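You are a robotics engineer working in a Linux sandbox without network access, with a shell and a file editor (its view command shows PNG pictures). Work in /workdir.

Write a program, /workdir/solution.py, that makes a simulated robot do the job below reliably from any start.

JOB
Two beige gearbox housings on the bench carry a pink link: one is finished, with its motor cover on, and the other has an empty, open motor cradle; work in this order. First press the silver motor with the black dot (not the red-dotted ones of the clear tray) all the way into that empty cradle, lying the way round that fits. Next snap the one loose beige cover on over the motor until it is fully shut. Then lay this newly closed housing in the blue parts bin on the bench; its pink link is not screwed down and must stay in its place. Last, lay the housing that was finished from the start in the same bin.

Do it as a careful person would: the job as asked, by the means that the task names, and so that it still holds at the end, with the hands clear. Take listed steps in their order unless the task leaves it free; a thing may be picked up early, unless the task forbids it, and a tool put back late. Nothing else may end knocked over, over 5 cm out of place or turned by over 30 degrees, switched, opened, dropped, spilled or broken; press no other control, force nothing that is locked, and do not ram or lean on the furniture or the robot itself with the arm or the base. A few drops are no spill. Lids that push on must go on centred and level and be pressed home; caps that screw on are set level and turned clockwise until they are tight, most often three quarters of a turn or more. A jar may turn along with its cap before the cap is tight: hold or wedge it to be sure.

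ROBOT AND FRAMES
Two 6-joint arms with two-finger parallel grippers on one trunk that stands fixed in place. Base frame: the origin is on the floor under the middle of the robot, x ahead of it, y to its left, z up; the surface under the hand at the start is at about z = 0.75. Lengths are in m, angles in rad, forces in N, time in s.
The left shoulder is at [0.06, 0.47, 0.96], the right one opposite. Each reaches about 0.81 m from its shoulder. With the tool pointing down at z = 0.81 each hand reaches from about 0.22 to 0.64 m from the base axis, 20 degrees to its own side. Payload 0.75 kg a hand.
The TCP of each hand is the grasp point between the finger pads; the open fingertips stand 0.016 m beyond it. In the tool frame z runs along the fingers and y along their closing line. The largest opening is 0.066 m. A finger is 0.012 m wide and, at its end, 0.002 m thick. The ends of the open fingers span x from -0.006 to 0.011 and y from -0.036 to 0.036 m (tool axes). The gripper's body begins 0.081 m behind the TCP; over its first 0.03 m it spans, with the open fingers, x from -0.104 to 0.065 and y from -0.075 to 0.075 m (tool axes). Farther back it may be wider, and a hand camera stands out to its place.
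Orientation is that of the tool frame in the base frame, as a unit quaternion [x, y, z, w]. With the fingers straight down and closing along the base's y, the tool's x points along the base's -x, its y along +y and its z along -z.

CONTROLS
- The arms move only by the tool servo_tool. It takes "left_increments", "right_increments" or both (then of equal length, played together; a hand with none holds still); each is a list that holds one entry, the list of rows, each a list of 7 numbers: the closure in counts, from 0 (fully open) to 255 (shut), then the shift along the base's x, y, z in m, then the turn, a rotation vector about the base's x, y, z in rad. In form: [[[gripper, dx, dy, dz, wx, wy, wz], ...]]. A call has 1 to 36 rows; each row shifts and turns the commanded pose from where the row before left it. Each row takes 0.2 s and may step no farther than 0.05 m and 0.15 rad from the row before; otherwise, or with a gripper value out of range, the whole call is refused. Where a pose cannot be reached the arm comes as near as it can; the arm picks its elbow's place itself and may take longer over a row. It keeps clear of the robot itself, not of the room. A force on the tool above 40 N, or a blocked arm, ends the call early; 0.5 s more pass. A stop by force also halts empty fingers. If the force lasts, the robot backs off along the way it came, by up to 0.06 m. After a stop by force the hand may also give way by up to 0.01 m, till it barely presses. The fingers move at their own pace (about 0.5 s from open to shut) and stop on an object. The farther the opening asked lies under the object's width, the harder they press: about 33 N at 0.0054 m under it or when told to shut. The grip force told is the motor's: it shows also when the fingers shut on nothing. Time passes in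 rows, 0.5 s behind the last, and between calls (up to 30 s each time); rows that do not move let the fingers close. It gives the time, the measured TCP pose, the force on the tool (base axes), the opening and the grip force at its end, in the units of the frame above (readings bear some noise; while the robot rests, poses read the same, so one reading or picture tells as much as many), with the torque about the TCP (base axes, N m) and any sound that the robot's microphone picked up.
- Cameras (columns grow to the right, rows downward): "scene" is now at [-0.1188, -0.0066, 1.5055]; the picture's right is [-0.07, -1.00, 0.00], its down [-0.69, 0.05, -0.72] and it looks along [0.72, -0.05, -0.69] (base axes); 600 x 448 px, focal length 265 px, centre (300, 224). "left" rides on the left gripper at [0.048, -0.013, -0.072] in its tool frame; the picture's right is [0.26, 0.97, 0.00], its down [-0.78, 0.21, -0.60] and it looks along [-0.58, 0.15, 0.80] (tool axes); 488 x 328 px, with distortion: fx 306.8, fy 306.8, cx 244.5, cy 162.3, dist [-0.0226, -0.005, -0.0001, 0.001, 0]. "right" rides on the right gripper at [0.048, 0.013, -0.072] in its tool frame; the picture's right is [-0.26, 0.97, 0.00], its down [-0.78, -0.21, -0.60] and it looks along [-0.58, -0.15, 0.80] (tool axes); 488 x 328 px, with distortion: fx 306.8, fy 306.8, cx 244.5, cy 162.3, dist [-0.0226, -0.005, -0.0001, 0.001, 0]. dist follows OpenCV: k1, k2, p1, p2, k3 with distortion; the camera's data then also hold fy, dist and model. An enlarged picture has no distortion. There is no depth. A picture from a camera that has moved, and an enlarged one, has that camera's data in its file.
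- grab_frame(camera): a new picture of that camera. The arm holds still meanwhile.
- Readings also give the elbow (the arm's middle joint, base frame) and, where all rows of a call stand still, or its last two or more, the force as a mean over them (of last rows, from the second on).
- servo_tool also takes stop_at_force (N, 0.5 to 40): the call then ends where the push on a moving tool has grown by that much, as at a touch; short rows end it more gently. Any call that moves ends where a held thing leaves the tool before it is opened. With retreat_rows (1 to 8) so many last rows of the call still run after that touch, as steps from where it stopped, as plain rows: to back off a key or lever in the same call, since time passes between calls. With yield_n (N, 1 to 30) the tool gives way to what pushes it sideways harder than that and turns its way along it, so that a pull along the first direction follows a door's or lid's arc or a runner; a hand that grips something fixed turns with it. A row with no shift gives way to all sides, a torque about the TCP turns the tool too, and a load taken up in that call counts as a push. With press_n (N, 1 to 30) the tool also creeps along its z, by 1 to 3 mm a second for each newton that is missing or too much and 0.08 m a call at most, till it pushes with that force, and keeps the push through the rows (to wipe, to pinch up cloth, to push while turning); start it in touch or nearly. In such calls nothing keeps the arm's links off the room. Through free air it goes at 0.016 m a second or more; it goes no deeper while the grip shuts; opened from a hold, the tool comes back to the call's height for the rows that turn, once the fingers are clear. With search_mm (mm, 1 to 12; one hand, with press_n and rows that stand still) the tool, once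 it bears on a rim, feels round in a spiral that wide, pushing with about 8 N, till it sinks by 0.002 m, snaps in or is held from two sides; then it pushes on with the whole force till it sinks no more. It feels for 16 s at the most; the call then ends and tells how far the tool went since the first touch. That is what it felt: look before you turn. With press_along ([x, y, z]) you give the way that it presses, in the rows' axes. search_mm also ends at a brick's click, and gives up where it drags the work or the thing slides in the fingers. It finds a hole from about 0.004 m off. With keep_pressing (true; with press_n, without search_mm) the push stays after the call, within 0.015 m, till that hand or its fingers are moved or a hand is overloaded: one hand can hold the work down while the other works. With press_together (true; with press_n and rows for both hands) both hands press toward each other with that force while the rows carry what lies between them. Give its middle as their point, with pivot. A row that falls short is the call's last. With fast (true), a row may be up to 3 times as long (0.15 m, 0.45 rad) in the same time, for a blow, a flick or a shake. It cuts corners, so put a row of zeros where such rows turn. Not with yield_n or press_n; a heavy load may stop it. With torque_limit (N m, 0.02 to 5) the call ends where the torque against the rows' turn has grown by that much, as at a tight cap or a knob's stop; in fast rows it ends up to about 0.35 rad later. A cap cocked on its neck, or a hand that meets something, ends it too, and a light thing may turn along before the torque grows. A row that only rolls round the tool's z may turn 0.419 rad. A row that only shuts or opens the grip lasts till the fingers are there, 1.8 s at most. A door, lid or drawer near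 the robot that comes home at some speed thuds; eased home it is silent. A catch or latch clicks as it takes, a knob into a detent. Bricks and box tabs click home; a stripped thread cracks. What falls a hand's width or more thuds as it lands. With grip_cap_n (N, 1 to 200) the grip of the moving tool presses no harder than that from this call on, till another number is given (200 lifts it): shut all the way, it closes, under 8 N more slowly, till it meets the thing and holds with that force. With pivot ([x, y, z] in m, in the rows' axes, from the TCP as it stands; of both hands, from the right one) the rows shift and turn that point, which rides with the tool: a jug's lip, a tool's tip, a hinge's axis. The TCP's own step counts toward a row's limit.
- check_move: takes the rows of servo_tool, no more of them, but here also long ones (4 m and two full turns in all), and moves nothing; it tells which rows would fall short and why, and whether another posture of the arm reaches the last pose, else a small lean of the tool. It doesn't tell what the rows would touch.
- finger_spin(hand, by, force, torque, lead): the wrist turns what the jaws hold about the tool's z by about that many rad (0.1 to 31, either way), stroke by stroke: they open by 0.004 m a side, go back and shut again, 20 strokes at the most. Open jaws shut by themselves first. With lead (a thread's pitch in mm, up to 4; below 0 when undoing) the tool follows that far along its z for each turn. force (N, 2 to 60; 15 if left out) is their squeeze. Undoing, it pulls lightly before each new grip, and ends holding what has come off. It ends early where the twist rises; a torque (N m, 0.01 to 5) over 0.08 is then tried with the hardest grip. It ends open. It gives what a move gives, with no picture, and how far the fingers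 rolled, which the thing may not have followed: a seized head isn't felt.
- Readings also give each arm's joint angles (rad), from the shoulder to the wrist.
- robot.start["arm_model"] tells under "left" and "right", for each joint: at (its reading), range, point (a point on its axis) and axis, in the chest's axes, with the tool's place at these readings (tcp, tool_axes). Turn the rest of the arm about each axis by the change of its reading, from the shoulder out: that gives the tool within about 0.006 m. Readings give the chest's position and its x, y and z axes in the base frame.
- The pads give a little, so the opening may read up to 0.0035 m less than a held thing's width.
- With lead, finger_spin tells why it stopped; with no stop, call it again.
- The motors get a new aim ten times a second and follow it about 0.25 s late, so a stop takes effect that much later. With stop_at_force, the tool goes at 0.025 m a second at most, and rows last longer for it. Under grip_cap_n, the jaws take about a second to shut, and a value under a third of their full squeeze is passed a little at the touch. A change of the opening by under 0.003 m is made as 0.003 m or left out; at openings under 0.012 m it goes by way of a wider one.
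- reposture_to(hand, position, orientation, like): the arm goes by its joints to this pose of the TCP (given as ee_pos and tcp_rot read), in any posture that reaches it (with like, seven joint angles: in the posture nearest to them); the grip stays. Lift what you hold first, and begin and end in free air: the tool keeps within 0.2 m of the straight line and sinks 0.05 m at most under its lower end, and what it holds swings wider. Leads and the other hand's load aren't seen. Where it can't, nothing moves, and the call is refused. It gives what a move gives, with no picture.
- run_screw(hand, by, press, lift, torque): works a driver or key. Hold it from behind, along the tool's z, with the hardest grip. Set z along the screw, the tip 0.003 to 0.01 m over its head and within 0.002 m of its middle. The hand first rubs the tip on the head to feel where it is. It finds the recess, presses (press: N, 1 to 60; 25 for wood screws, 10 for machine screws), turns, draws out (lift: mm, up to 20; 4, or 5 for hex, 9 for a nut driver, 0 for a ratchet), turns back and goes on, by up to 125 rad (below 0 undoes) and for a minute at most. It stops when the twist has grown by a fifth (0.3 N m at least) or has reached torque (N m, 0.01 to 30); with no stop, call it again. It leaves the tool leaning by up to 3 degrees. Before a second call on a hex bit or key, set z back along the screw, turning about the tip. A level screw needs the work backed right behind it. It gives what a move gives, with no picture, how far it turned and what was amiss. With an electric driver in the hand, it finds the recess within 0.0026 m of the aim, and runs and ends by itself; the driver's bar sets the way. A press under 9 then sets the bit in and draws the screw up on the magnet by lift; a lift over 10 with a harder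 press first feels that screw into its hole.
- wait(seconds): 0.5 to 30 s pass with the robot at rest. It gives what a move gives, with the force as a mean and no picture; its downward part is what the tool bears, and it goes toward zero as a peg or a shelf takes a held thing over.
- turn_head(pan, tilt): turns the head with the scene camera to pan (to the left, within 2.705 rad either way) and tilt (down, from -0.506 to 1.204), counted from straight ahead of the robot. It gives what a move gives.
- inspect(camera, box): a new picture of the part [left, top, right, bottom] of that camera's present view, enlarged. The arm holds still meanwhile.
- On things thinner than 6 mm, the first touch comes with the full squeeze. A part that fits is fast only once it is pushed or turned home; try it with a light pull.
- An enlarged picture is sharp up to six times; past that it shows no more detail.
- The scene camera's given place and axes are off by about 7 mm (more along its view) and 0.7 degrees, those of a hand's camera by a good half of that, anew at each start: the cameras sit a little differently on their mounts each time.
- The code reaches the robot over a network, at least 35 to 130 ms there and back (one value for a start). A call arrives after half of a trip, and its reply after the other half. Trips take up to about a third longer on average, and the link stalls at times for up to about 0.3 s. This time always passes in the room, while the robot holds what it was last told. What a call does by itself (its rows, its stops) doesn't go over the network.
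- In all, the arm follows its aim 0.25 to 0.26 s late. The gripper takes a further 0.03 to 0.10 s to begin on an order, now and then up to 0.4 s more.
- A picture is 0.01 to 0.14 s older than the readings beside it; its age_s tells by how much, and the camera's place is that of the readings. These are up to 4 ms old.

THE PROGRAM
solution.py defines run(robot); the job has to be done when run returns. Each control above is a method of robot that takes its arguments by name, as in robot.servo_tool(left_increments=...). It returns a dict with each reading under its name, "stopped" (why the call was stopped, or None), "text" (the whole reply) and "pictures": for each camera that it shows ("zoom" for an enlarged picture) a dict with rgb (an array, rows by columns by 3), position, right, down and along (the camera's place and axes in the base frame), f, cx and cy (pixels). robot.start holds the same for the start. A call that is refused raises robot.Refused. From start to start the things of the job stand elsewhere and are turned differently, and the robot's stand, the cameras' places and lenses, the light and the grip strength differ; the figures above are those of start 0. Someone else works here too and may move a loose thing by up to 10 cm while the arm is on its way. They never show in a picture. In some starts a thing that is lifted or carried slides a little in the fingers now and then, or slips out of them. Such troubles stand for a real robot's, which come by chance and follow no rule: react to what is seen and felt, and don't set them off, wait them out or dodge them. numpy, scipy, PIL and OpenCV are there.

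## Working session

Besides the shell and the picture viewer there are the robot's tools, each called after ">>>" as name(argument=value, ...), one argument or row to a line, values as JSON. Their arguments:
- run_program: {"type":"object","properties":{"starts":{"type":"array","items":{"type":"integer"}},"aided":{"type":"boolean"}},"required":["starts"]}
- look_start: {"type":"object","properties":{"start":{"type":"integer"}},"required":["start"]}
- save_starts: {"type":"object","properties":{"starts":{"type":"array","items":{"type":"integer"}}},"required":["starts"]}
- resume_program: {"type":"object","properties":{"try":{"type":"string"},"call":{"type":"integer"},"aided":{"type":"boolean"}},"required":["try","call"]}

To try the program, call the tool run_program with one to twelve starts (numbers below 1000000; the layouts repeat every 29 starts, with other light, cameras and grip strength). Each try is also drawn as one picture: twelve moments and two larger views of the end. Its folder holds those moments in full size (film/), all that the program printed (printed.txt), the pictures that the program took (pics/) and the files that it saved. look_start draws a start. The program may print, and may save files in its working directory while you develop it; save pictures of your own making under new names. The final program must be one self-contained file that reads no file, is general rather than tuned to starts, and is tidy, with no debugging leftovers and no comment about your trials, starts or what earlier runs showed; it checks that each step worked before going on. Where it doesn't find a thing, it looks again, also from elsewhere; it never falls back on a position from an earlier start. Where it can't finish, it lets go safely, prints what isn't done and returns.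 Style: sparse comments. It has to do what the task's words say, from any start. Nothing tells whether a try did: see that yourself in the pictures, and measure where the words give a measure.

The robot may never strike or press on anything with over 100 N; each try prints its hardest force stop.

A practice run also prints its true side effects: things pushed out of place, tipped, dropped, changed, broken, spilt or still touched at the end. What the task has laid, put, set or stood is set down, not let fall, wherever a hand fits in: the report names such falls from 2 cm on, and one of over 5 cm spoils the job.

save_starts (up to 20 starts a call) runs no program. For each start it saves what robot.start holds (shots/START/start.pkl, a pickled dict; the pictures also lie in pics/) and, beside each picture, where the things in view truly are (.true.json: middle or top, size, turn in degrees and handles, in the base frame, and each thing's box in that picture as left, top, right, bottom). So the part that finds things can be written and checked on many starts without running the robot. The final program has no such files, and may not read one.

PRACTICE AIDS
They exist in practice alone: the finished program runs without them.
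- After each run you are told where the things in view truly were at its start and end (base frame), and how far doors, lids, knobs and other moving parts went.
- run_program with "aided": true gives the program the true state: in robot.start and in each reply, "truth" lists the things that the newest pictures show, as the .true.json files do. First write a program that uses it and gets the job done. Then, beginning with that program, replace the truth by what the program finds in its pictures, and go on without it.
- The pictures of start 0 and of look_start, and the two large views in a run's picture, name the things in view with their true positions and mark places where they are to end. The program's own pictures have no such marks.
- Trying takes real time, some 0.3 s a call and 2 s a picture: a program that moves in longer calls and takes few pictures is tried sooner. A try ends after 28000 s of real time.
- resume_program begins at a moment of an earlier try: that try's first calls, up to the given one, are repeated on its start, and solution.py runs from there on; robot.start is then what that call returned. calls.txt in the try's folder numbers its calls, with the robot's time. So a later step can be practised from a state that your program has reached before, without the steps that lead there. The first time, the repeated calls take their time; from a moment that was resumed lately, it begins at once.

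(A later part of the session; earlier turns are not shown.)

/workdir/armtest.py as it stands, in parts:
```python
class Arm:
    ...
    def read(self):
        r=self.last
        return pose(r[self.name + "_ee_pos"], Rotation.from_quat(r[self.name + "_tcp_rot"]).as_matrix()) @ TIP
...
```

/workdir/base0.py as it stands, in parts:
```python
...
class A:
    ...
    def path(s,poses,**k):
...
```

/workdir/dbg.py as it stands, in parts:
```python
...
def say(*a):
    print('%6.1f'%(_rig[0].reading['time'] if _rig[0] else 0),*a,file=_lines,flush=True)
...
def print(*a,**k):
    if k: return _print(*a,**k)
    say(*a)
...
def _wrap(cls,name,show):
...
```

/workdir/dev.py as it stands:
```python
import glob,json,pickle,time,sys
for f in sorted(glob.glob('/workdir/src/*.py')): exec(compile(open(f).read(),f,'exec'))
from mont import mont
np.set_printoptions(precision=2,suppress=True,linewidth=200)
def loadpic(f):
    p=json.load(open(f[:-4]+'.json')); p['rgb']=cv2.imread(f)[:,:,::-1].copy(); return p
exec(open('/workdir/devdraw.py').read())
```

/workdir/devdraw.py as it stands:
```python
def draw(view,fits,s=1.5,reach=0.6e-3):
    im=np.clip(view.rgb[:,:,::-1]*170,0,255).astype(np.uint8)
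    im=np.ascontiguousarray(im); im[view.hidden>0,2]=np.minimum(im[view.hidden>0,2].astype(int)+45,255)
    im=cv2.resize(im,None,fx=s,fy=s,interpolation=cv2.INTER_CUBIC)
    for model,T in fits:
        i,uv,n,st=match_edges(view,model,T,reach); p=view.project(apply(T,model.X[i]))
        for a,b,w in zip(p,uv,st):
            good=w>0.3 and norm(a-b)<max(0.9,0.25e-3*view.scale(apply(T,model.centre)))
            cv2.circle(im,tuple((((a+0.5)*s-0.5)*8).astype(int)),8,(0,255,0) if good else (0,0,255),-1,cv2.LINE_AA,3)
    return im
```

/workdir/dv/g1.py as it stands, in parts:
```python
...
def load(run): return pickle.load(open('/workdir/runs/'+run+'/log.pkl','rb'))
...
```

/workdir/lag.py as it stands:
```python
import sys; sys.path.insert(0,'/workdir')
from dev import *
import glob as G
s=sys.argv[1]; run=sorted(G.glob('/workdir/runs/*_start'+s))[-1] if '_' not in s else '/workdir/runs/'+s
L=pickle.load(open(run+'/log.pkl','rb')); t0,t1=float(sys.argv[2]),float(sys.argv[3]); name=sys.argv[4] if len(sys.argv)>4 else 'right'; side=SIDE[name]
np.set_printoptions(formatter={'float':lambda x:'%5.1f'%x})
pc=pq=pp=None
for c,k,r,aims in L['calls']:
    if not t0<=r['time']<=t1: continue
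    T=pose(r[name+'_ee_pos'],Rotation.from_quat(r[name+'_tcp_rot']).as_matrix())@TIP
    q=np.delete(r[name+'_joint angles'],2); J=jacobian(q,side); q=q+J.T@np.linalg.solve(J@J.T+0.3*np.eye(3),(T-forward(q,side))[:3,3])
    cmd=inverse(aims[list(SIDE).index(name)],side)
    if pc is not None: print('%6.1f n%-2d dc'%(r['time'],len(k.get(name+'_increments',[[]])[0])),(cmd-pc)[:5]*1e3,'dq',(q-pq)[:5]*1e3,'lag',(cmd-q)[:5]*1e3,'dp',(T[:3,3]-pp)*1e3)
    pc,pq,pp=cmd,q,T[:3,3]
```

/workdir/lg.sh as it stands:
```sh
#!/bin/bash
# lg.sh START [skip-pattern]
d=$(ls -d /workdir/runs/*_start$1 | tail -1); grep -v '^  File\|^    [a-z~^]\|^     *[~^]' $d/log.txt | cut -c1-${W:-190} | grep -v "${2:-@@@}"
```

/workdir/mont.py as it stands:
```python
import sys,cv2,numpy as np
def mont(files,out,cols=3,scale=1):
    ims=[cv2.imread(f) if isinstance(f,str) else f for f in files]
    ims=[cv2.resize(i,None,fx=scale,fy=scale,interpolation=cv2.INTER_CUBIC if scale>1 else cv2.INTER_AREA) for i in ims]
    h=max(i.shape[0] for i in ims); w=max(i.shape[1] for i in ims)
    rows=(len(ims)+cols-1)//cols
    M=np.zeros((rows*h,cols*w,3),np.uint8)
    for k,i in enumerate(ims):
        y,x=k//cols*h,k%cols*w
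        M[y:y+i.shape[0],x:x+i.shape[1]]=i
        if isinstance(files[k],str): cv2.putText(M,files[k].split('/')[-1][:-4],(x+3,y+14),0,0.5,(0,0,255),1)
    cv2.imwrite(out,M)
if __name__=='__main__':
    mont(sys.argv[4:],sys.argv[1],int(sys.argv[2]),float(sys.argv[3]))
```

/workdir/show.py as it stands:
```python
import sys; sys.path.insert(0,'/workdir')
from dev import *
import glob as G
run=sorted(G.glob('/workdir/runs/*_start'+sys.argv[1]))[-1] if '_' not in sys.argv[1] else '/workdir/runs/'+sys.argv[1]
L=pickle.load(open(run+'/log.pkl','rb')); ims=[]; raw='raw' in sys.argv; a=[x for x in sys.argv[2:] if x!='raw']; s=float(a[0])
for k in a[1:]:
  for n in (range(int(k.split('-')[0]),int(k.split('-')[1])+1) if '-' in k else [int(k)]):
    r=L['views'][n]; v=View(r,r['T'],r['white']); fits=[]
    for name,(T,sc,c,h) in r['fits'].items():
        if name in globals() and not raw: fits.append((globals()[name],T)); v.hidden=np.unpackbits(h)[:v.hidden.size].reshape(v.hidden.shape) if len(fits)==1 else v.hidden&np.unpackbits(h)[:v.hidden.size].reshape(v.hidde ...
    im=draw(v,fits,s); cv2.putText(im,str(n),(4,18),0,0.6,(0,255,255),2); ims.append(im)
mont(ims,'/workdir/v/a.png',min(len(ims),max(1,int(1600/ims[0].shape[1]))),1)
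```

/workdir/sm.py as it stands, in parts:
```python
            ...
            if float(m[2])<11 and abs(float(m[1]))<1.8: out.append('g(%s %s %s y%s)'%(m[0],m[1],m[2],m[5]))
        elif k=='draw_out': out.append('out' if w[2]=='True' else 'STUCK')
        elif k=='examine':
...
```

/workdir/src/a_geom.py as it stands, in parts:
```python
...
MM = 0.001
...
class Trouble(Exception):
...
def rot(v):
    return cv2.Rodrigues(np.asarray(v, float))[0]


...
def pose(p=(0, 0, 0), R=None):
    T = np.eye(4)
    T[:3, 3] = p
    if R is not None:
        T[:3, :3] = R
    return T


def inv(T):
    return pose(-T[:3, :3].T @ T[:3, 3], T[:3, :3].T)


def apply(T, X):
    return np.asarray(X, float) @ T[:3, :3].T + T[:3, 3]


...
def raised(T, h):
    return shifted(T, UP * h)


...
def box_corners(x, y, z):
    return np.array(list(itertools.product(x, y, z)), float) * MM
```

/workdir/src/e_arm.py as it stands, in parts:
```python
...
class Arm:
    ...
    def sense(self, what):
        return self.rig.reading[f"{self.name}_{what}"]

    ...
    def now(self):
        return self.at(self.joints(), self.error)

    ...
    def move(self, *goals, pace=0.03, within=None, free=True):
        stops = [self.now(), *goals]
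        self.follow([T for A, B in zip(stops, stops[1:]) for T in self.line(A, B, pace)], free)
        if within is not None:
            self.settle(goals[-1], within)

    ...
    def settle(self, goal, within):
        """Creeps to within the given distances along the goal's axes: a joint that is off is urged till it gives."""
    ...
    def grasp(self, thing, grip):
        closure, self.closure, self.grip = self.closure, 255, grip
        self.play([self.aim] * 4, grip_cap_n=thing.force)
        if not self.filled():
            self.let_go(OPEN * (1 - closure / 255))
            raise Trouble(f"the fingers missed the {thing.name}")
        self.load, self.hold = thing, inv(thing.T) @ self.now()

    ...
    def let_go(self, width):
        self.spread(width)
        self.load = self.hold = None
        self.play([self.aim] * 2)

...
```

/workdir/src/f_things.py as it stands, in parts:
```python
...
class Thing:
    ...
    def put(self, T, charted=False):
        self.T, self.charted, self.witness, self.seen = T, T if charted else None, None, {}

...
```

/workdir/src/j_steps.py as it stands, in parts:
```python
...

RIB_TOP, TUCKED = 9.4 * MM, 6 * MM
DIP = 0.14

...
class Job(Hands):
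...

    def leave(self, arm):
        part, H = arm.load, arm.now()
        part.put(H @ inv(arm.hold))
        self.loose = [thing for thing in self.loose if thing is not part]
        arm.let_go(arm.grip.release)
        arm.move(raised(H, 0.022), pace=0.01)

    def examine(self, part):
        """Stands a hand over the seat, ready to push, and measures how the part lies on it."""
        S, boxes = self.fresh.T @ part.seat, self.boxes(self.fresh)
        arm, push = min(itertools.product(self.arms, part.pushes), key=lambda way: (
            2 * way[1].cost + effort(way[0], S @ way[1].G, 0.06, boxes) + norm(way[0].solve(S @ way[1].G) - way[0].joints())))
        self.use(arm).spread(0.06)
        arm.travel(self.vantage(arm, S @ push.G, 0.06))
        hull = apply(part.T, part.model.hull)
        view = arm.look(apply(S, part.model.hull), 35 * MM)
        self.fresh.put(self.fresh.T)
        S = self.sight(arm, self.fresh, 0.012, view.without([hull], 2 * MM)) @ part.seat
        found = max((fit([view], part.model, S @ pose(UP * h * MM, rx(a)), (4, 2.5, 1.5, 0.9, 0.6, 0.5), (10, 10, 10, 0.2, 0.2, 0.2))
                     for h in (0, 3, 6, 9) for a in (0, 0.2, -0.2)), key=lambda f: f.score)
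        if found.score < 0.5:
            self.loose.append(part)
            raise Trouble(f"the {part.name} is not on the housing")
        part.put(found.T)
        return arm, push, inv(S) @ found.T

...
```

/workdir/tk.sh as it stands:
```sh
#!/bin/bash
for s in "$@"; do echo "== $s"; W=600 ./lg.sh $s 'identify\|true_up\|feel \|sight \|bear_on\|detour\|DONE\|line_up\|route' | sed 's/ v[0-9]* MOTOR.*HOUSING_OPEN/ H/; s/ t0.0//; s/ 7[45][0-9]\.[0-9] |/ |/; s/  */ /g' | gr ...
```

View /workdir/v/a.png

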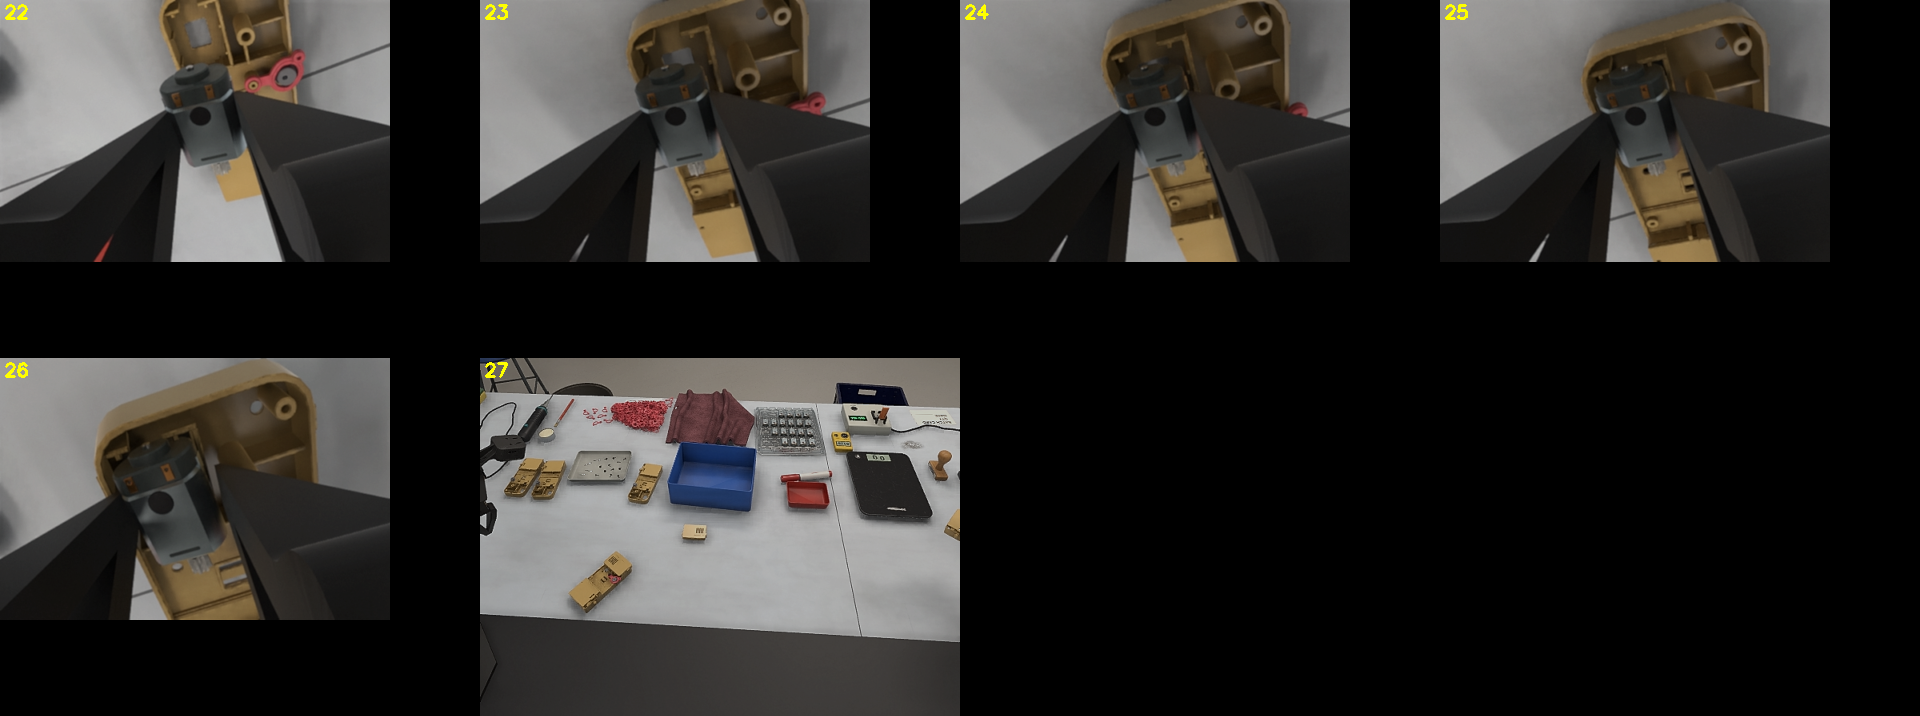

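```bash
cd /workdir && python3 lag.py 69 107 117.5; ./lg.sh 70 'identify\|true_up' | sed -n 9,70p | grep -v 'feel\|sight right housing' | cut -c1-200; cat src/d_models.py
```

```text
 111.8 n19 dc [  0.0  19.7  -0.0 -106.4  29.8] dq [  0.1   7.2   0.0 -99.0  29.0] lag [  7.4  15.8   0.2 -15.0 -26.1] dp [ -3.1 -14.5  -4.6]
 112.8 n2  dc [ -0.0 -13.0  -0.0  -0.0   0.0] dq [  0.0  -0.0  -0.0  -2.0  -0.0] lag [  7.4   2.8   0.2 -13.0 -26.0] dp [  0.1  -0.2   0.0]
 114.2 n2  dc [  0.0   0.0   0.0   0.0   0.0] dq [ -0.1  -0.2  -0.2  -0.0  -0.1] lag [  7.5   3.0   0.4 -13.0 -26.0] dp [  0.2   0.0   0.2]
 115.8 n5  dc [ -3.2 -60.7  -7.7  -6.7  60.1] dq [ -3.1 -54.7  -6.8  -9.1  58.1] lag [  7.4  -2.9  -0.6 -10.6 -23.9] dp [  1.0  -1.0  21.5]
 117.1 n3  dc [  0.3 -73.9  -0.1 -121.3 102.9] dq [ -0.1 -76.0  -3.0 -120.0 107.0] lag [  7.8  -0.8   2.3 -11.8 -28.0] dp [ -1.7 -19.8  27.9]
  84.0 sight left housing  (280.8 -87.3 750.1 | 43.2 t0.1) v24 HOUSING_OPEN 0.95/369 
  90.5 sight left housing  (280.7 -87.7 750.2 | 43.4 t0.5) v25 HOUSING_OPEN 0.95/325 
  95.2 sight left housing  (280.4 -88.4 750.6 | 43.2 t0.1) v26 HOUSING_OPEN 0.92/425 
  95.2 route motor left cost 2.6 tilt 0 mk 0 w20 -> (244.2 -68.9 762.0 | 43.2 t8.0) last=True 
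  99.9 sight left motor (268.8 93.4 750.0 | 46.3 t0.1) v27 MOTOR 0.93/301 
 103.6 sight left motor (268.5 93.6 749.8 | 46.3 t0.3) v28 MOTOR 0.91/280 
 110.8 take motor width 0.0187 hold (0.2 -1.0 6.1 | -69.1 t0.2) 
 114.4 sight left housing  (280.9 -88.0 750.2 | 43.2 t0.1) v29 MOTOR 0.86/202 HOUSING_OPEN 0.93/216 
 114.4 gauge [ 0.7 -0.1 57.4] [-8.2  0.2 -0.6] H(280.9 -88.0 750.2 | 43.2 t0.0) v29 MOTOR 0.86/202 HOUSING_OPEN 0.93/216 
 123.7 sight left housing  (281.2 -88.0 750.2 | 43.1 t0.2) v30 MOTOR 0.89/203 HOUSING_OPEN 0.74/225 
 123.7 gauge [-0.4 -5.5 14.9] [-8.5 -0.1 -0.2] H(281.2 -88.0 750.2 | 43.1 t0.0) v30 MOTOR 0.89/203 HOUSING_OPEN 0.74/225 
 123.7 line_up wanted [ 0.  -5.3 15. ] [-9.1  0.  -0.5] 
 140.0 sight left housing  (281.0 -87.8 750.3 | 43.2 t0.2) v31 MOTOR 0.89/202 HOUSING_OPEN 0.72/210 
 140.0 gauge [ 0.3 -5.9 12. ] [-8.6  0.  -0.3] H(281.0 -87.8 750.3 | 43.2 t0.0) v31 MOTOR 0.89/202 HOUSING_OPEN 0.72/210 
 144.7 draw_out True v32 HOUSING_OPEN 0.80/226 
 144.7 sight left housing  (281.0 -87.8 750.0 | 43.1 t0.1) v33 MOTOR 0.89/203 HOUSING_OPEN 0.80/227 
 144.7 gauge [-1.1 -6.  18.6] [-8.9 -0.2 -0.1] H(281.0 -87.8 750.0 | 43.1 t0.0) v33 MOTOR 0.89/203 HOUSING_OPEN 0.80/227 
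 147.0 sight left housing  (281.1 -87.9 749.9 | 43.1 t0.1) v34 MOTOR 0.89/203 HOUSING_OPEN 0.77/219 
 147.0 gauge [-0.8 -4.8 16.2] [-8.6  0.1 -0.2] H(281.1 -87.9 749.9 | 43.1 t0.0) v34 MOTOR 0.89/203 HOUSING_OPEN 0.77/219 
 147.0 line_up wanted [-0.2 -5.6 15. ] [-9.1  0.  -0.5] 
 163.2 sight left housing  (281.0 -87.9 750.0 | 43.1 t0.3) v35 MOTOR 0.90/203 HOUSING_OPEN 0.77/191 
 163.2 gauge [-1.1 -3.7 12.1] [-8.1  0.1 -0.2] H(280.9 -87.9 750.0 | 43.1 t0.0) v35 MOTOR 0.90/203 HOUSING_OPEN 0.77/191 
 164.9 draw_out True v36 HOUSING_OPEN 0.78/221 
 164.9 sight left housing  (281.3 -87.9 750.3 | 43.3 t0.1) v37 MOTOR 0.89/203 HOUSING_OPEN 0.79/223 
 164.9 gauge [-3.  -5.5 19.6] [-8.8  0.5 -0.5] H(281.2 -87.9 750.3 | 43.3 t0.0) v37 MOTOR 0.89/203 HOUSING_OPEN 0.79/223 
 173.1 sight left housing  (281.3 -87.7 749.9 | 43.3 t0.2) v38 MOTOR 0.88/203 HOUSING_OPEN 0.72/229 
 173.1 gauge [-0.3 -5.2 15.9] [-8.5  0.5 -0.2] H(281.3 -87.7 749.9 | 43.3 t0.0) v38 MOTOR 0.88/203 HOUSING_OPEN 0.72/229 
 173.1 line_up wanted [-0.2 -5.6 15. ] [-9.1  0.  -0.5] 
 181.5 sight left housing  (281.3 -87.7 750.3 | 43.3 t0.3) v39 MOTOR 0.88/202 HOUSING_OPEN 0.73/175 
 181.5 gauge [ 0.2 -3.1  8.6] [-7.6  0.3 -0.3] H(281.3 -87.7 750.3 | 43.3 t0.0) v39 MOTOR 0.88/202 HOUSING_OPEN 0.73/175 
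 186.6 sight left housing  (272.8 -79.9 750.0 | 43.0 t0.2) v40 MOTOR 0.88/200 HOUSING_OPEN 0.76/151 
 186.6 gauge [0.5 0.3 5.7] [-4.5  0.7  0.2] H(272.8 -79.9 750.0 | 43.0 t0.0) v40 MOTOR 0.88/200 HOUSING_OPEN 0.76/151 
 189.5 leave 0.0215 
 191.0 sight left housing  (287.5 -77.7 749.7 | 40.6 t0.1) v41 HOUSING_OPEN 0.85/314 
 191.0 examine TROUBLE the motor is not on the housing v41 HOUSING_OPEN 0.85/314 MOTOR 0.32/301
 191.0 seat_motor TROUBLE the motor is not on the housing v41 HOUSING_OPEN 0.85/314 MOTOR 0.32/301
 191.0 the motor is not on the housing
 290.1 recover DONE cpu 40.3
 294.5 examine TROUBLE the motor is not on the housing v82 HOUSING_OPEN 0.89/297 MOTOR 0.40/284
 294.5 seat_motor TROUBLE the motor is not on the housing v82 HOUSING_OPEN 0.89/297 MOTOR 0.40/284
 294.5 the motor is not on the housing
 395.9 recover DONE cpu 41.6
 400.3 examine TROUBLE the motor is not on the housing v125 HOUSING_OPEN 0.88/284 MOTOR 0.41/278
 400.3 seat_motor TROUBLE the motor is not on the housing v125 HOUSING_OPEN 0.88/284 MOTOR 0.41/278
 400.3 the motor is not on the housing
 497.6 recover DONE cpu 37.7
 502.0 examine TROUBLE the motor is not on the housing v167 HOUSING_OPEN 0.89/295 MOTOR 0.40/299
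 502.0 seat_motor TROUBLE the motor is not on the housing v167 HOUSING_OPEN 0.89/295 MOTOR 0.40/299
 502.0 the motor is not on the housing


# ---------------------------------------------------------------- the parts, in mm, z = 0 where they stand

MOTOR_SEAT = pose(np.array([-13, 39, 2]) * MM)
COVER_SEAT = pose(np.array([0, 42.3, 9.76]) * MM)
BIN_HALF, BIN_RIM, BIN_WALL, BIN_FLOOR = np.array([75, 100]), 75, 3, 4


def cover_top(m, offset=(0, 0, 0)):
    m.edge(oblong(-25.95, 25.95, -17.6, 17.6, 12.5, 3.44) + offset)
    for x in -19.25 + 3.62 * np.arange(5):
        m.edge(oblong(x - 0.69, x + 0.69, -9.06, 4.52, 12.2, 0.68)[::-1] + offset)


def cover_model():
    m = Model(1.0, box_corners((-26, 26), (-17.6, 17.6), (3, 12.5)))
    cover_top(m)
    for side in ([[25.86, -14, 4.05], [25.86, 0, 4.05]], [[-25.86, 0, 4.05], [-25.86, -14, 4.05]],
                 [[15, 17.67, 4.05], [-15, 17.67, 4.05]]):
        m.edge(side, face=outward)
    return m.done()


def housing_model(cradle=False, cover=False):
    m = Model(1.5, box_corners((-26, 26), (-60, 60), (0, 19)))
    rim, deck, box = 13.39, 9.44, 19.16

    def rear(z, inset=0):
        return np.vstack([arc(15.5, 49.52, z, 10.48 - inset, 0, 90), arc(-15.5, 49.52, z, 10.48 - inset, 90, 180)])

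    def front(z):
        return np.vstack([arc(-22.16, -56.18, z, 3.82, 180, 270), arc(22.16, -56.18, z, 3.82, 270, 360)])

    m.edge(np.vstack([rear(0), front(0), rear(0)[:1]]), face=outward)
    m.edge([[-25.98, 22, rim], [-25.98, -18.4, rim]])
    m.edge([[25.98, -18.4, rim], [25.98, 6, rim]])
    m.edge(np.vstack([[-25.98, -18.4, box], [-25.98, -60, box], front(box)[25:], [25.98, -44, box]]))
    for hole in ((-17.02, 12.99, deck, 1.42), (-23.56, -30.41, box, 0.71), (-21.07, -10.93, 14.51, 0.9)):
        m.edge(arc(*hole)[::-1])
    m.edge([[x, y, 9.56] for x, y in ((-4.78, 8.77), (5.75, 8.77), (5.75, -0.59), (-4.78, -0.59), (-4.78, 1.62),
                                      (4.23, 1.62), (4.23, 6.3), (-4.78, 6.3), (-4.78, 8.77))])
    m.edge(oblong(15.09, 16.88, -39.74, -29.74, box)[::-1])
    m.edge([[-9.49, 23.2, deck], [-9.49, 16.65, deck], [-16.51, 16.65, deck], [-16.51, 23.2, deck]])
    if cradle:
        m.edge(np.vstack([[25.98, 26, rim], rear(rim), [-25.98, 22, rim]]))
        m.edge(np.vstack([[24.36, 27, rim], rear(rim, 1.62), [-24.36, 26, rim]])[::-1])
        for x, y, z, outer, inner in ((7, 39, 19.45, 3.68, 1.91), (19.04, 51.97, 14.42, 2.48, 0.9)):
            m.edge(arc(x, y, z, outer))
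            m.edge(arc(x, y, z, inner)[::-1])
        m.edge([[-0.6, 26, 11.51], [-0.6, 54.29, 11.51], [-8, 54.29, 11.51]])
        m.edge([[-2.04, 53, 11.51], [-2.04, 27, 11.51]])
    if cover:
        cover_top(m, COVER_SEAT[:3, 3] / MM)
    return m.done()


def motor_model():
    m = Model(0.7, box_corners((-10, 10), (-11.9, 11.9), (0, 15)))
    flat = np.arcsin(0.75)

    def section(y, radius=10, start=-1):
        t = np.linspace(start * flat, flat, 12)
        half = np.column_stack([radius * np.cos(t), np.full(12, y), 7.5 + radius * np.sin(t)])
        return np.vstack([half, half[::-1] * [-1, 1, 1]])

    def radial(X, along):
        n = np.cross([0, -1, 0], along)
        return n * np.sign((n * (X - [0, 0, 7.5])).sum(1))[:, None]

    m.edge(arc(0, 4.08, 15, 2.89)[::-1], BRIGHT, weight=2)
    m.edge(oblong(-3.93, 3.93, -10.25, -9.25, 15, 0.4)[::-1], BRIGHT)
    m.edge(section(6.81, start=0.4), BRIGHT, radial)
    m.edge(section(-11.87), CONTRAST, radial)
    m.edge(section(11.87, 9.82), CONTRAST, radial)
    for s in (-1, 1):
        m.edge(oblong(4.37 * s - 0.95, 4.37 * s + 0.95, 8.41, 11.87, 15.23), ORANGE, weight=2)
        m.edge([[6.6 * s, -10.9, 15], [6.6 * s, 5.8, 15]], CONTRAST, weight=0.5)
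        for t in np.radians(np.arange(-45, 46, 6)):
            n = np.array([s * np.cos(t), 0, np.sin(t)])
            m.edge([10 * n + [0, -10.9, 7.5], 10 * n + [0, 3.8, 7.5]], CONTRAST, n, True, 0.5)
    return m.done(1.01)


def bin_model():
    x, y = BIN_HALF
    m = Model(2.5, box_corners((-x, x), (-y, y), (0, BIN_RIM)))
    m.edge(oblong(-x, x, -y, y, BIN_RIM, 8), CONTRAST)
    m.edge(oblong(-x, x, -y, y, 0, 8), BLUE, outward)
    return m.done()


def fingertip_model(width):
    m = Model(0.8, box_corners((-5, 5), (-33, 33), (-20, 0)))
    for s in (-1, 1):
        y = s * (width / MM / 2 + 0.06)
        outer = [[10.38, y + 9.34 * s, -22], [4.97, y + 2.28 * s, 0]]
        inner = [[4.97, y, 0], [-4.97, y, 0], [-10.38, y + 1.25 * s, -22]]
        for points in (outer, inner):
            m.edge(points[::-s], BRIGHT, -UP)
    return m.done()


def finger_hulls(width):
    hulls = []
    for s in (-1, 1):
        y = s * width / MM / 2
        hulls += [np.vstack([box_corners((-5, 5), (y, y + 2.3 * s), [0]), box_corners((-21, 21), (y, y + 25 * s), [-60])]),
                  box_corners((-29, 23), (y + 3 * s, y + 27 * s), (-58, -80))]
    return hulls


HOUSING_OPEN, HOUSING_SHUT = housing_model(cradle=True), housing_model(cover=True)
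HOUSING_BASE, COVER, MOTOR, BIN = housing_model(), cover_model(), motor_model(), bin_model()
```

```bash
cd /workdir && python3 lag.py 70 181 191.5 left; python3 show.py 70 1.0 39-41 82 raw
```

```text
 185.6 n17 dc [  0.0  15.1   0.0  37.9  60.5] dq [ -1.8   0.2   7.1  36.7  40.0] lag [  1.2   9.9 -23.5  -3.1  17.8] dp [ -8.6   8.8  -3.5]
 186.6 n2  dc [  0.0 -13.0  -0.0  -0.0   0.0] dq [  0.2   0.1   0.2   2.1   8.2] lag [  1.0  -3.2 -23.7  -5.2   9.7] dp [ -1.3   1.7  -0.2]
 187.9 n2  dc [  0.0   0.0   0.0   0.0   0.0] dq [  0.5  -0.3  -0.3  -1.8   1.8] lag [  0.5  -2.9 -23.3  -3.3   7.8] dp [ -0.2  -0.1   0.3]
 189.5 n5  dc [  0.3 -42.4  -9.9   5.9  37.7] dq [  1.1 -29.5 -17.0   3.0  40.2] lag [ -0.3 -15.7 -16.2  -0.5   5.3] dp [ -0.4  -2.5  21.3]
 191.0 n4  dc [  6.6 -51.0   0.7  26.6 129.8] dq [  7.1 -55.9  12.0  30.1 124.0] lag [ -0.8 -10.9 -27.5  -4.0  11.1] dp [-16.4  16.8  26.2]
```

View /workdir/v/a.png

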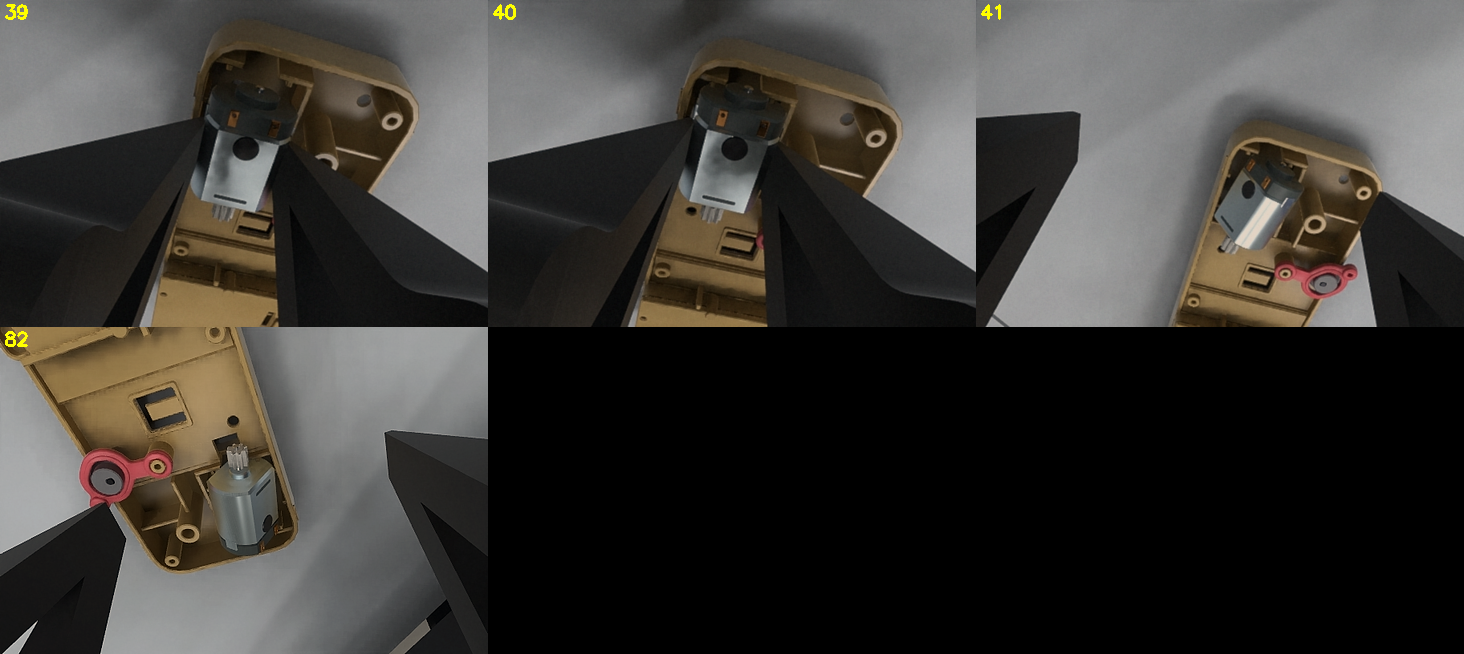

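```bash
cd /workdir && for d in runs/03[2-5]_*; do echo -n "$d: "; grep -B3 ' leave ' $d/log.txt | grep 'gauge.*MOTOR\|leave' | sed 's/ H(.*//; s/  */ /g' | awk '/gauge/{g=$0} /leave/{if(g!=""){printf "%s => %s | ", g, $3}; g=""}'; echo; done
```

```text
runs/032_start14: 
runs/032_start3: 
runs/032_start37: 
runs/032_start5: 
runs/033_start60:  157.4 gauge [-0.7 -0.1 5.5] [-3.9 0.5 0.4] => 0.0228 | 
runs/033_start62:  217.6 gauge [-1.4 0.2 6.6] [-3.1 0.7 0.1] => 0.0228 | 
runs/033_start64:  181.3 gauge [1. 0.6 5.8] [ 4.1 0.4 -1.2] => 0.0228 | 
runs/033_start66:  132.0 gauge [-1.2 0.7 7.7] [-0.5 0.2 3.2] => 0.0227 | 
runs/034_start14:  263.0 gauge [0.2 0.4 5. ] [ 4.8 0.8 -0.3] => 0.0229 | 
runs/034_start3:  274.3 gauge [0.5 0.4 4.9] [ 4.8 -1.2 -0.2] => 0.0228 | 
runs/034_start5:  252.4 gauge [-1.4 -0. 6.8] [-5. -0.6 0.3] => 0.0228 | 
runs/034_start66: 
runs/035_start58:  151.3 gauge [-0.6 0.3 6.7] [-3.8 0.6 0.5] => 0.0228 | 
runs/035_start59:  117.3 gauge [-1.4 0.1 6.1] [4.1 1.8 0.8] => 0.0227 | 
runs/035_start67:  123.8 gauge [0.8 0.4 5.7] [ 4.2 -0.8 0.2] => 0.0227 | 
runs/035_start68:  189.8 gauge [ 0. -0.2 6.6] [-4.4 -1. -0.5] => 0.0226 | 
runs/035_start69:  112.8 gauge [ 0.8 -0.5 5.4] [-4.7 -0.4 0.7] => 0.0218 | 
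runs/035_start70:  186.6 gauge [0.5 0.3 5.7] [-4.5 0.7 0.2] => 0.0215 | 
```

```bash
cd /workdir && cat > dv/tips.py <<'E'
import sys,re,glob; sys.path.insert(0,'/workdir')
from dev import *
for d in sorted(glob.glob('/workdir/runs/03[3-9]_*')+glob.glob('/workdir/runs/04*')):
    try: L=pickle.load(open(d+'/log.pkl','rb'))
    except Exception: continue
    lines=open(d+'/log.txt').read().split('\n')
    for i,l in enumerate(lines):
        if ' leave ' in l and 'gauge' in lines[i-1] and 'MOTOR' in lines[i-1]:
            g=lines[i-1]; f=lines[i-3]
            m=[float(x) for x in re.findall(r'-?\d+\.\d*(?:e-?\d+)?',g)]
            off=pose(np.array(m[1:4])*MM,rot(np.radians(m[4:7])))
            h=[float(x) for x in re.findall(r'-?\d+\.\d*(?:e-?\d+)?',f)]
            r=[x for x in lines[:i] if 'route motor' in x][-1]; t=float(re.findall(r'tilt (-?\d+)',r)[0])
            tk=[x for x in lines[:i] if 'take motor' in x][-1]
            print(d[-12:],'off',m[1:7],'feel',h[1:7],'griptilt',t,'tipz %.1f'%(2+m[3]+6.4+h[3]),l.split()[-1])
E
python3 dv/tips.py
```

```text
/033_start60 off [-0.7, -0.1, 5.5, -3.9, 0.5, 0.4] feel [0.24, -0.59, 0.54, -0.67, -1.21, 0.06] griptilt 7.0 tipz 14.4 0.0228
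/033_start62 off [-1.4, 0.2, 6.6, -3.1, 0.7, 0.1] feel [-0.06, -0.08, -0.12, -0.1, -0.12, -0.01] griptilt 0.0 tipz 14.9 0.0228
/033_start64 off [1.0, 0.6, 5.8, 4.1, 0.4, -1.2] feel [-0.07, -1.23, -0.61, -0.64, -0.1, -0.08] griptilt 7.0 tipz 13.6 0.0228
/033_start66 off [-1.2, 0.7, 7.7, -0.5, 0.2, 3.2] feel [0.04, 1.5, -0.62, -1.51, 0.38, 0.56] griptilt 7.0 tipz 15.5 0.0227
/035_start58 off [-0.6, 0.3, 6.7, -3.8, 0.6, 0.5] feel [-0.09, -0.15, 0.1, -0.49, 8.19, -0.12] griptilt 0.0 tipz 15.2 0.0228
/035_start59 off [-1.4, 0.1, 6.1, 4.1, 1.8, 0.8] feel [0.24, -0.59, -0.07, -0.25, -1.02, 0.0] griptilt 7.0 tipz 14.4 0.0227
/035_start67 off [0.8, 0.4, 5.7, 4.2, -0.8, 0.2] feel [0.11, 0.7, -0.36, 0.31, -0.21, -0.12] griptilt 7.0 tipz 13.7 0.0227
/035_start68 off [0.0, -0.2, 6.6, -4.4, -1.0, -0.5] feel [-0.16, -0.2, -0.54, 0.01, -0.33, -0.35] griptilt -7.0 tipz 14.5 0.0226
/035_start69 off [0.8, -0.5, 5.4, -4.7, -0.4, 0.7] feel [0.37, -0.32, -0.02, 0.23, -0.71, -0.18] griptilt 0.0 tipz 13.8 0.0218
/035_start70 off [0.5, 0.3, 5.7, -4.5, 0.7, 0.2] feel [-0.04, -1.14, -1.15, 0.18, -0.12, 0.22] griptilt 0.0 tipz 13.0 0.0215
```

```bash
cd /workdir && cp -r src src_bak4 && python3 - <<'E'
p='src/j_steps.py'; s=open(p).read()
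old=s[s.index("    def leave(self, arm):"):s.index("    def examine(self, part):")]
new='''    def leave(self, arm):
        """Lets the part go over its seat. Fingers that would open against the housing's wall first rise over it."""
        part, grip, half = arm.load, arm.grip, arm.sense("width") / MM / 2 + 2.3
        tips = apply(inv(self.fresh.T) @ arm.now(), box_corners((-5, 5), (-half, half), [0]))
        rise = (RIM + 1.3 * MM - tips[:, 2].min()) * (np.abs(tips[:, 0]).max() < INNER_WALL + 0.8 * MM)
        for _ in range(4):
            if rise > 0.4 * MM:
                arm.settle(raised(arm.now(), rise), np.array([1.2, 1.2, 0.3]) * MM)
            part.put(arm.now() @ inv(arm.hold))
            arm.let_go(grip.release)
            if arm.sense("width") > grip.release - 0.65 * MM:
                break
            arm.grasp(part, grip)
            rise = 1.2 * MM
        else:
            raise Trouble("the fingers are caught in the housing")
        self.loose = [thing for thing in self.loose if thing is not part]
        arm.move(raised(arm.now(), 0.022), pace=0.01)

'''
s=s.replace(old,new)
s=s.replace("RIB_TOP, TUCKED = 9.4 * MM, 6 * MM\n","RIM, INNER_WALL = 13.4 * MM, 24.4 * MM\nRIB_TOP, TUCKED = 9.4 * MM, 6 * MM\n")
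open(p,'w').write(s)
E
grep -h ' leave ' runs/0[23]*/log.txt | awk '{print $3}' | sort | uniq -c; cat mk.sh; cat exp7.py
```

```text
      1 0.0207
      1 0.0215
      3 0.0218
      1 0.0221
      1 0.0226
      5 0.0227
      7 0.0228
      1 0.0229
      3 0.0592
      3 0.0593
      2 0.0594
#!/bin/bash
cd /workdir; cat src/*.py "$@" > solution.py; python3 -m py_compile solution.py && wc -l solution.py

_eng=engaged; _n=[0]
def engaged(off):
    r=_eng(off); _n[0]+=1; print('=====',r); return r and _n[0]>=7
def _probe(self):
    part=self.motor
    arm,_=self.bring(part,lambda: self.route(part,lambda arm:[self.entry(part,arm,self.fresh.T)],self.fresh))
    print('===== side',dip_side(arm,self.fresh.T),'hand tilt %.1f'%np.degrees(np.pi-tilt_of(arm.now())),'sinking',arm.sinking()@self.fresh.T[:3,:3])
    try: self.tuck_motor(arm)
    except Trouble:
        if _n[0]<6: raise
        raise SystemExit
    self.leave(arm); self.examine(part)
    raise SystemExit
Job.seat_motor=_probe
_run2=run
def run(robot):
    try: _run2(robot)
    except SystemExit: pass
```

```bash
cd /workdir && cat > exp8.py <<'E'

TUCKED=4.8*MM
_mode=[0]
_lv=Job.leave
def _leave(self,arm):
    global RIM
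    half=arm.sense("width")/MM/2+2.3
    tips=apply(inv(self.fresh.T)@arm.now(),box_corners((-5,5),(-half,half),[0]))
    print('===== tips',tips[:,2].min()*1e3,np.abs(tips[:,0]).max()*1e3)
    if arm.name=='left': RIM=5*MM
    _lv(self,arm)
Job.leave=_leave
_wrap(Arm,'let_go',lambda s,r,w:f'{s.sense("width")} z {s.now()[2,3]*1e3:.1f}')
_eng=engaged
def engaged(off):
    r=_eng(off); return r and (off[0,3]>0.0 or off[2,3]<3*MM)
_sm=Job.seat_motor
def _probe(self):
    try: _sm(self)
    finally: raise SystemExit
Job.seat_motor=_probe
_run2=run
def run(robot):
    try: _run2(robot)
    except SystemExit: pass
E
./mk.sh dbg.py exp8.py
```

```text
1918 solution.py
```

>>> run_program(
  starts=[69,70],
)

```text
start 69: the program ran to its end; ended at 82 s after 36 calls; force stops 0; side effects: none; picture: runs/036_start69/film.png
truly, at the start (base frame, m): black-dotted motor middle [0.433, -0.057, 0.757], turned 68.0 degrees; motor cradle of the housing with a loose link top [0.394, -0.274, 0.752], turned 173.0 degrees; housing with a loose link middle [0.383, -0.237, 0.761], turned 173.0 degrees; pin bin top [0.571, 0.067, 0.754], turned 176.0 degrees; closed motor housing middle [0.288, 0.271, 0.761], turned -126.0 degrees; crank link middle [0.368, -0.251, 0.767], turned 173.0 degrees; crank link middle [0.294, 0.251, 0.767], turned -126.0 degrees; motor cover middle [0.324, 0.249, 0.767], turned -126.0 degrees; washer-head screw middle [0.299, 0.26, 0.766], turned -126.0 degrees; motor cover middle [0.42, 0.1, 0.756], turned 90.0 degrees; toy motor middle [0.327, 0.263, 0.759], turned -126.0 degrees; reject dish middle [0.54, -0.165, 0.762], turned 90.0 degrees; marker pen middle [0.61, -0.17, 0.759], turned 102.0 degrees; pin bin middle [0.571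, 0.067, 0.787], turned 176.0 degrees; bare housing middle [0.561, 0.246, 0.761], turned 81.0 degrees; parts scale middle [0.595, -0.37, 0.759], turned 90.0 degrees
truly, at the end (base frame, m): black-dotted motor middle [0.37, -0.044, 0.757], turned 67.0 degrees; motor cradle of the housing with a loose link top [0.394, -0.274, 0.752], turned 173.0 degrees; housing with a loose link middle [0.383, -0.237, 0.761], turned 173.0 degrees; pin bin top [0.571, 0.067, 0.754], turned 176.0 degrees; closed motor housing middle [0.288, 0.271, 0.761], turned -126.0 degrees; motor cover middle [0.42, 0.1, 0.756], turned 90.0 degrees; reject dish middle [0.54, -0.165, 0.762], turned 90.0 degrees; pin bin middle [0.571, 0.067, 0.787], turned 176.0 degrees; crank link middle [0.368, -0.251, 0.767], turned 173.0 degrees; marker pen middle [0.61, -0.17, 0.759], turned 102.0 degrees; washer-head screw middle [0.299, 0.26, 0.766], turned -126.0 degrees; toy motor middle [0.327, 0.263, 0.759], turned -126.0 degrees; motor cover middle [0.324, 0.249, 0.767], turned -126.0 degrees; crank link middle [0.294, 0.251, 0.767], turned -126.0 degrees; bare housing middle [0.559, 0.497, 0.761], turned 94.0 degrees; toy motor middle [0.725, -0.119, 0.772], turned 92.0 degrees
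truly, parts that move: parts scale tare button slides from 0 (shut) to 2 (open) mm: -0 at the start, -0 to -0 on the way, -0 at the end

start 70: the program ran to its end; ended at 234 s after 169 calls; force stops 0; side effects: none; picture: runs/036_start70/film.png
truly, at the start (base frame, m): black-dotted motor middle [0.282, 0.095, 0.757], turned 47.0 degrees; motor cradle of the housing with a loose link top [0.26, -0.067, 0.752], turned 44.0 degrees; housing with a loose link middle [0.296, -0.083, 0.761], turned 44.0 degrees; pin bin top [0.526, 0.079, 0.754], turned -10.0 degrees; closed motor housing middle [0.239, 0.301, 0.761], turned -161.0 degrees; reject dish middle [0.49, -0.115, 0.762], turned 90.0 degrees; motor cover middle [0.37, 0.15, 0.756], turned 90.0 degrees; pin bin middle [0.526, 0.079, 0.787], turned -10.0 degrees; motor cover middle [0.255, 0.263, 0.767], turned -161.0 degrees; marker pen middle [0.56, -0.12, 0.759], turned 102.0 degrees; bare housing middle [0.511, 0.296, 0.761], turned 81.0 degrees; screw tray middle [0.565, 0.425, 0.758], turned 93.0 degrees; toy motor middle [0.675, -0.069, 0.772], turned 92.0 degrees; toy motor middle [0.675, -0.094, 0.772], turned 91.0 degrees; parts scale middle [0.545, -0.32, 0.759], turned 90.0 degrees; toy motor middle [0.676, -0.119, 0.772], turned 92.0 degrees
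truly, at the end (base frame, m): black-dotted motor middle [0.227, -0.037, 0.759], turned 44.0 degrees; motor cradle of the housing with a loose link top [0.227, -0.037, 0.752], turned 44.0 degrees; housing with a loose link middle [0.263, -0.052, 0.761], turned 44.0 degrees; pin bin top [0.526, 0.079, 0.754], turned -10.0 degrees; closed motor housing middle [0.239, 0.301, 0.761], turned -161.0 degrees; crank link middle [0.262, -0.031, 0.767], turned 43.0 degrees; motor cover middle [0.37, 0.15, 0.756], turned 90.0 degrees; motor cover middle [0.255, 0.263, 0.767], turned -161.0 degrees; bare housing middle [0.509, 0.547, 0.761], turned 94.0 degrees; reject dish middle [0.49, -0.115, 0.762], turned 90.0 degrees; bare housing middle [0.514, 0.615, 0.761], turned 87.0 degrees; screw tray middle [0.565, 0.425, 0.758], turned 93.0 degrees; bare housing middle [0.511, 0.296, 0.761], turned 81.0 degrees; pin bin middle [0.526, 0.079, 0.787], turned -10.0 degrees; marker pen middle [0.56, -0.12, 0.759], turned 102.0 degrees; grease tin middle [0.68, 0.62, 0.76], turned 90.0 degrees
truly, parts that move: parts scale tare button slides from 0 (shut) to 2 (open) mm: -0 at the start, -0 to -0 on the way, -0 at the end
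```

```bash
cd /workdir && ./tk.sh 69 70
```

```text
== 69
 81.9 take TROUBLE the motor is not where it was v20 MOTOR 0.03/280
 81.9 seat_motor TROUBLE the motor is not where it was v20 MOTOR 0.03/280
== 70
 97.7 take motor width 0.0187 hold (-0.2 -1.2 7.0 | -151.7 t0.3) 
 130.6 gauge [ 1.2 -3.5 10.9] [-7.7 -0.1 -0.8] H(281.3 -87.9 | 43.2) H 0.73/193 
 136.5 gauge [-0.5 0.2 4.9] [-3.7 0.6 -0.3] H(272.9 -79.4 | 42.9) H 0.77/153 
 138.3 draw_out True v26 HOUSING_OPEN 0.84/195 
 151.9 gauge [-0.1 -3.3 10.1] [-8.6 -0.5 -0.5] H(273.7 -80.4 | 43.1) H 0.69/191 
 157.7 gauge [2. 0.6 8.1] [-4.7 -0.2 -0.4] H(265.8 -74.1 | 43.2) H 0.69/173 
 159.5 draw_out True v31 HOUSING_OPEN 0.76/224 
 175.2 gauge [ 2. -3. 8.7] [-8.6 -0.3 -0.4] H(265.6 -73.8 | 43.0) H 0.67/179 
 180.7 gauge [-1.1 0.1 5.5] [-4.2 1. -0.5] H(256.5 -65.7 | 43.1) H 0.65/149 
 182.5 draw_out True v36 HOUSING_OPEN 0.74/207 
 196.1 gauge [ 0.1 -5.2 9.4] [-9. -0.7 -0.2] H(256.1 -65.6 | 43.1) H 0.61/198 
 202.1 gauge [0.2 0.1 5.1] [-4.3 -0.6 0.1] H(247.3 -56.9 | 43.0) H 0.58/153 
 202.1 ===== tips 13.297330618817059 24.67186798396246
 203.7 let_go 0.0227 z 763.7 
 205.3 leave 0.0227 
 216.9 examine motor right [-0.1 -0.1 0.2] [ 0.3 -0.2 -0. ] snapped=False v41 HOUSING_OPEN 0.97/255 MOTOR 0.89/280 
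 230.7 !! None ['heard: snap']
 233.5 examine motor right [-0.1 0.1 -0.8] [ 0.2 -0.1 0. ] snapped=True v42 HOUSING_OPEN 0.95/261 MOTOR 0.91/284 
```

```bash
cd /workdir && grep -n "def leave" -A 20 src/j_steps.py && cat >> dbg.py <<'E'
_lv0=Job.leave
def _leave0(self,arm):
    half=arm.sense("width")/MM/2+2.3
    tips=apply(inv(self.fresh.T)@arm.now(),box_corners((-5,5),(-half,half),[0]))
    if arm.load is self.motor: say('tips %.1f %.1f z %.1f'%(tips[:,2].min()*1e3,np.abs(tips[:,0]).max()*1e3,arm.now()[2,3]*1e3))
    _lv0(self,arm)
Job.leave=_leave0
_wrap(Arm,'let_go',lambda s,r,w:f'{s.sense("width")} z {s.now()[2,3]*1e3:.1f}')
E
python3 - <<'E'
p='/workdir/sm.py'; s=open(p).read()
s=s.replace("        elif k=='draw_out'","        elif k=='tips': out.append('tips(%s %s %s)'%(w[2],w[3],w[5]))\n        elif k=='let_go' and float(w[2])<0.0235: out.append('rel(%s %s)'%(w[2],w[4]))\n        elif k=='draw_out'")
open(p,'w').write(s)
E
./mk.sh dbg.py
```

```text
150:    def leave(self, arm):
151-        """Lets the part go over its seat. Fingers that would open against the housing's wall first rise over it."""
152-        part, grip, half = arm.load, arm.grip, arm.sense("width") / MM / 2 + 2.3
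153-        tips = apply(inv(self.fresh.T) @ arm.now(), box_corners((-5, 5), (-half, half), [0]))
154-        rise = (RIM + 1.3 * MM - tips[:, 2].min()) * (np.abs(tips[:, 0]).max() < INNER_WALL + 0.8 * MM)
155-        for _ in range(4):
156-            if rise > 0.4 * MM:
157-                arm.settle(raised(arm.now(), rise), np.array([1.2, 1.2, 0.3]) * MM)
158-            part.put(arm.now() @ inv(arm.hold))
159-            arm.let_go(grip.release)
160-            if arm.sense("width") > grip.release - 0.65 * MM:
161-                break
162-            arm.grasp(part, grip)
163-            rise = 1.2 * MM
164-        else:
165-            raise Trouble("the fingers are caught in the housing")
166-        self.loose = [thing for thing in self.loose if thing is not part]
167-        arm.move(raised(arm.now(), 0.022), pace=0.01)
168-
169-    def examine(self, part):
170-        """Stands a hand over the seat, ready to push, and measures how the part lies on it."""
1901 solution.py
```

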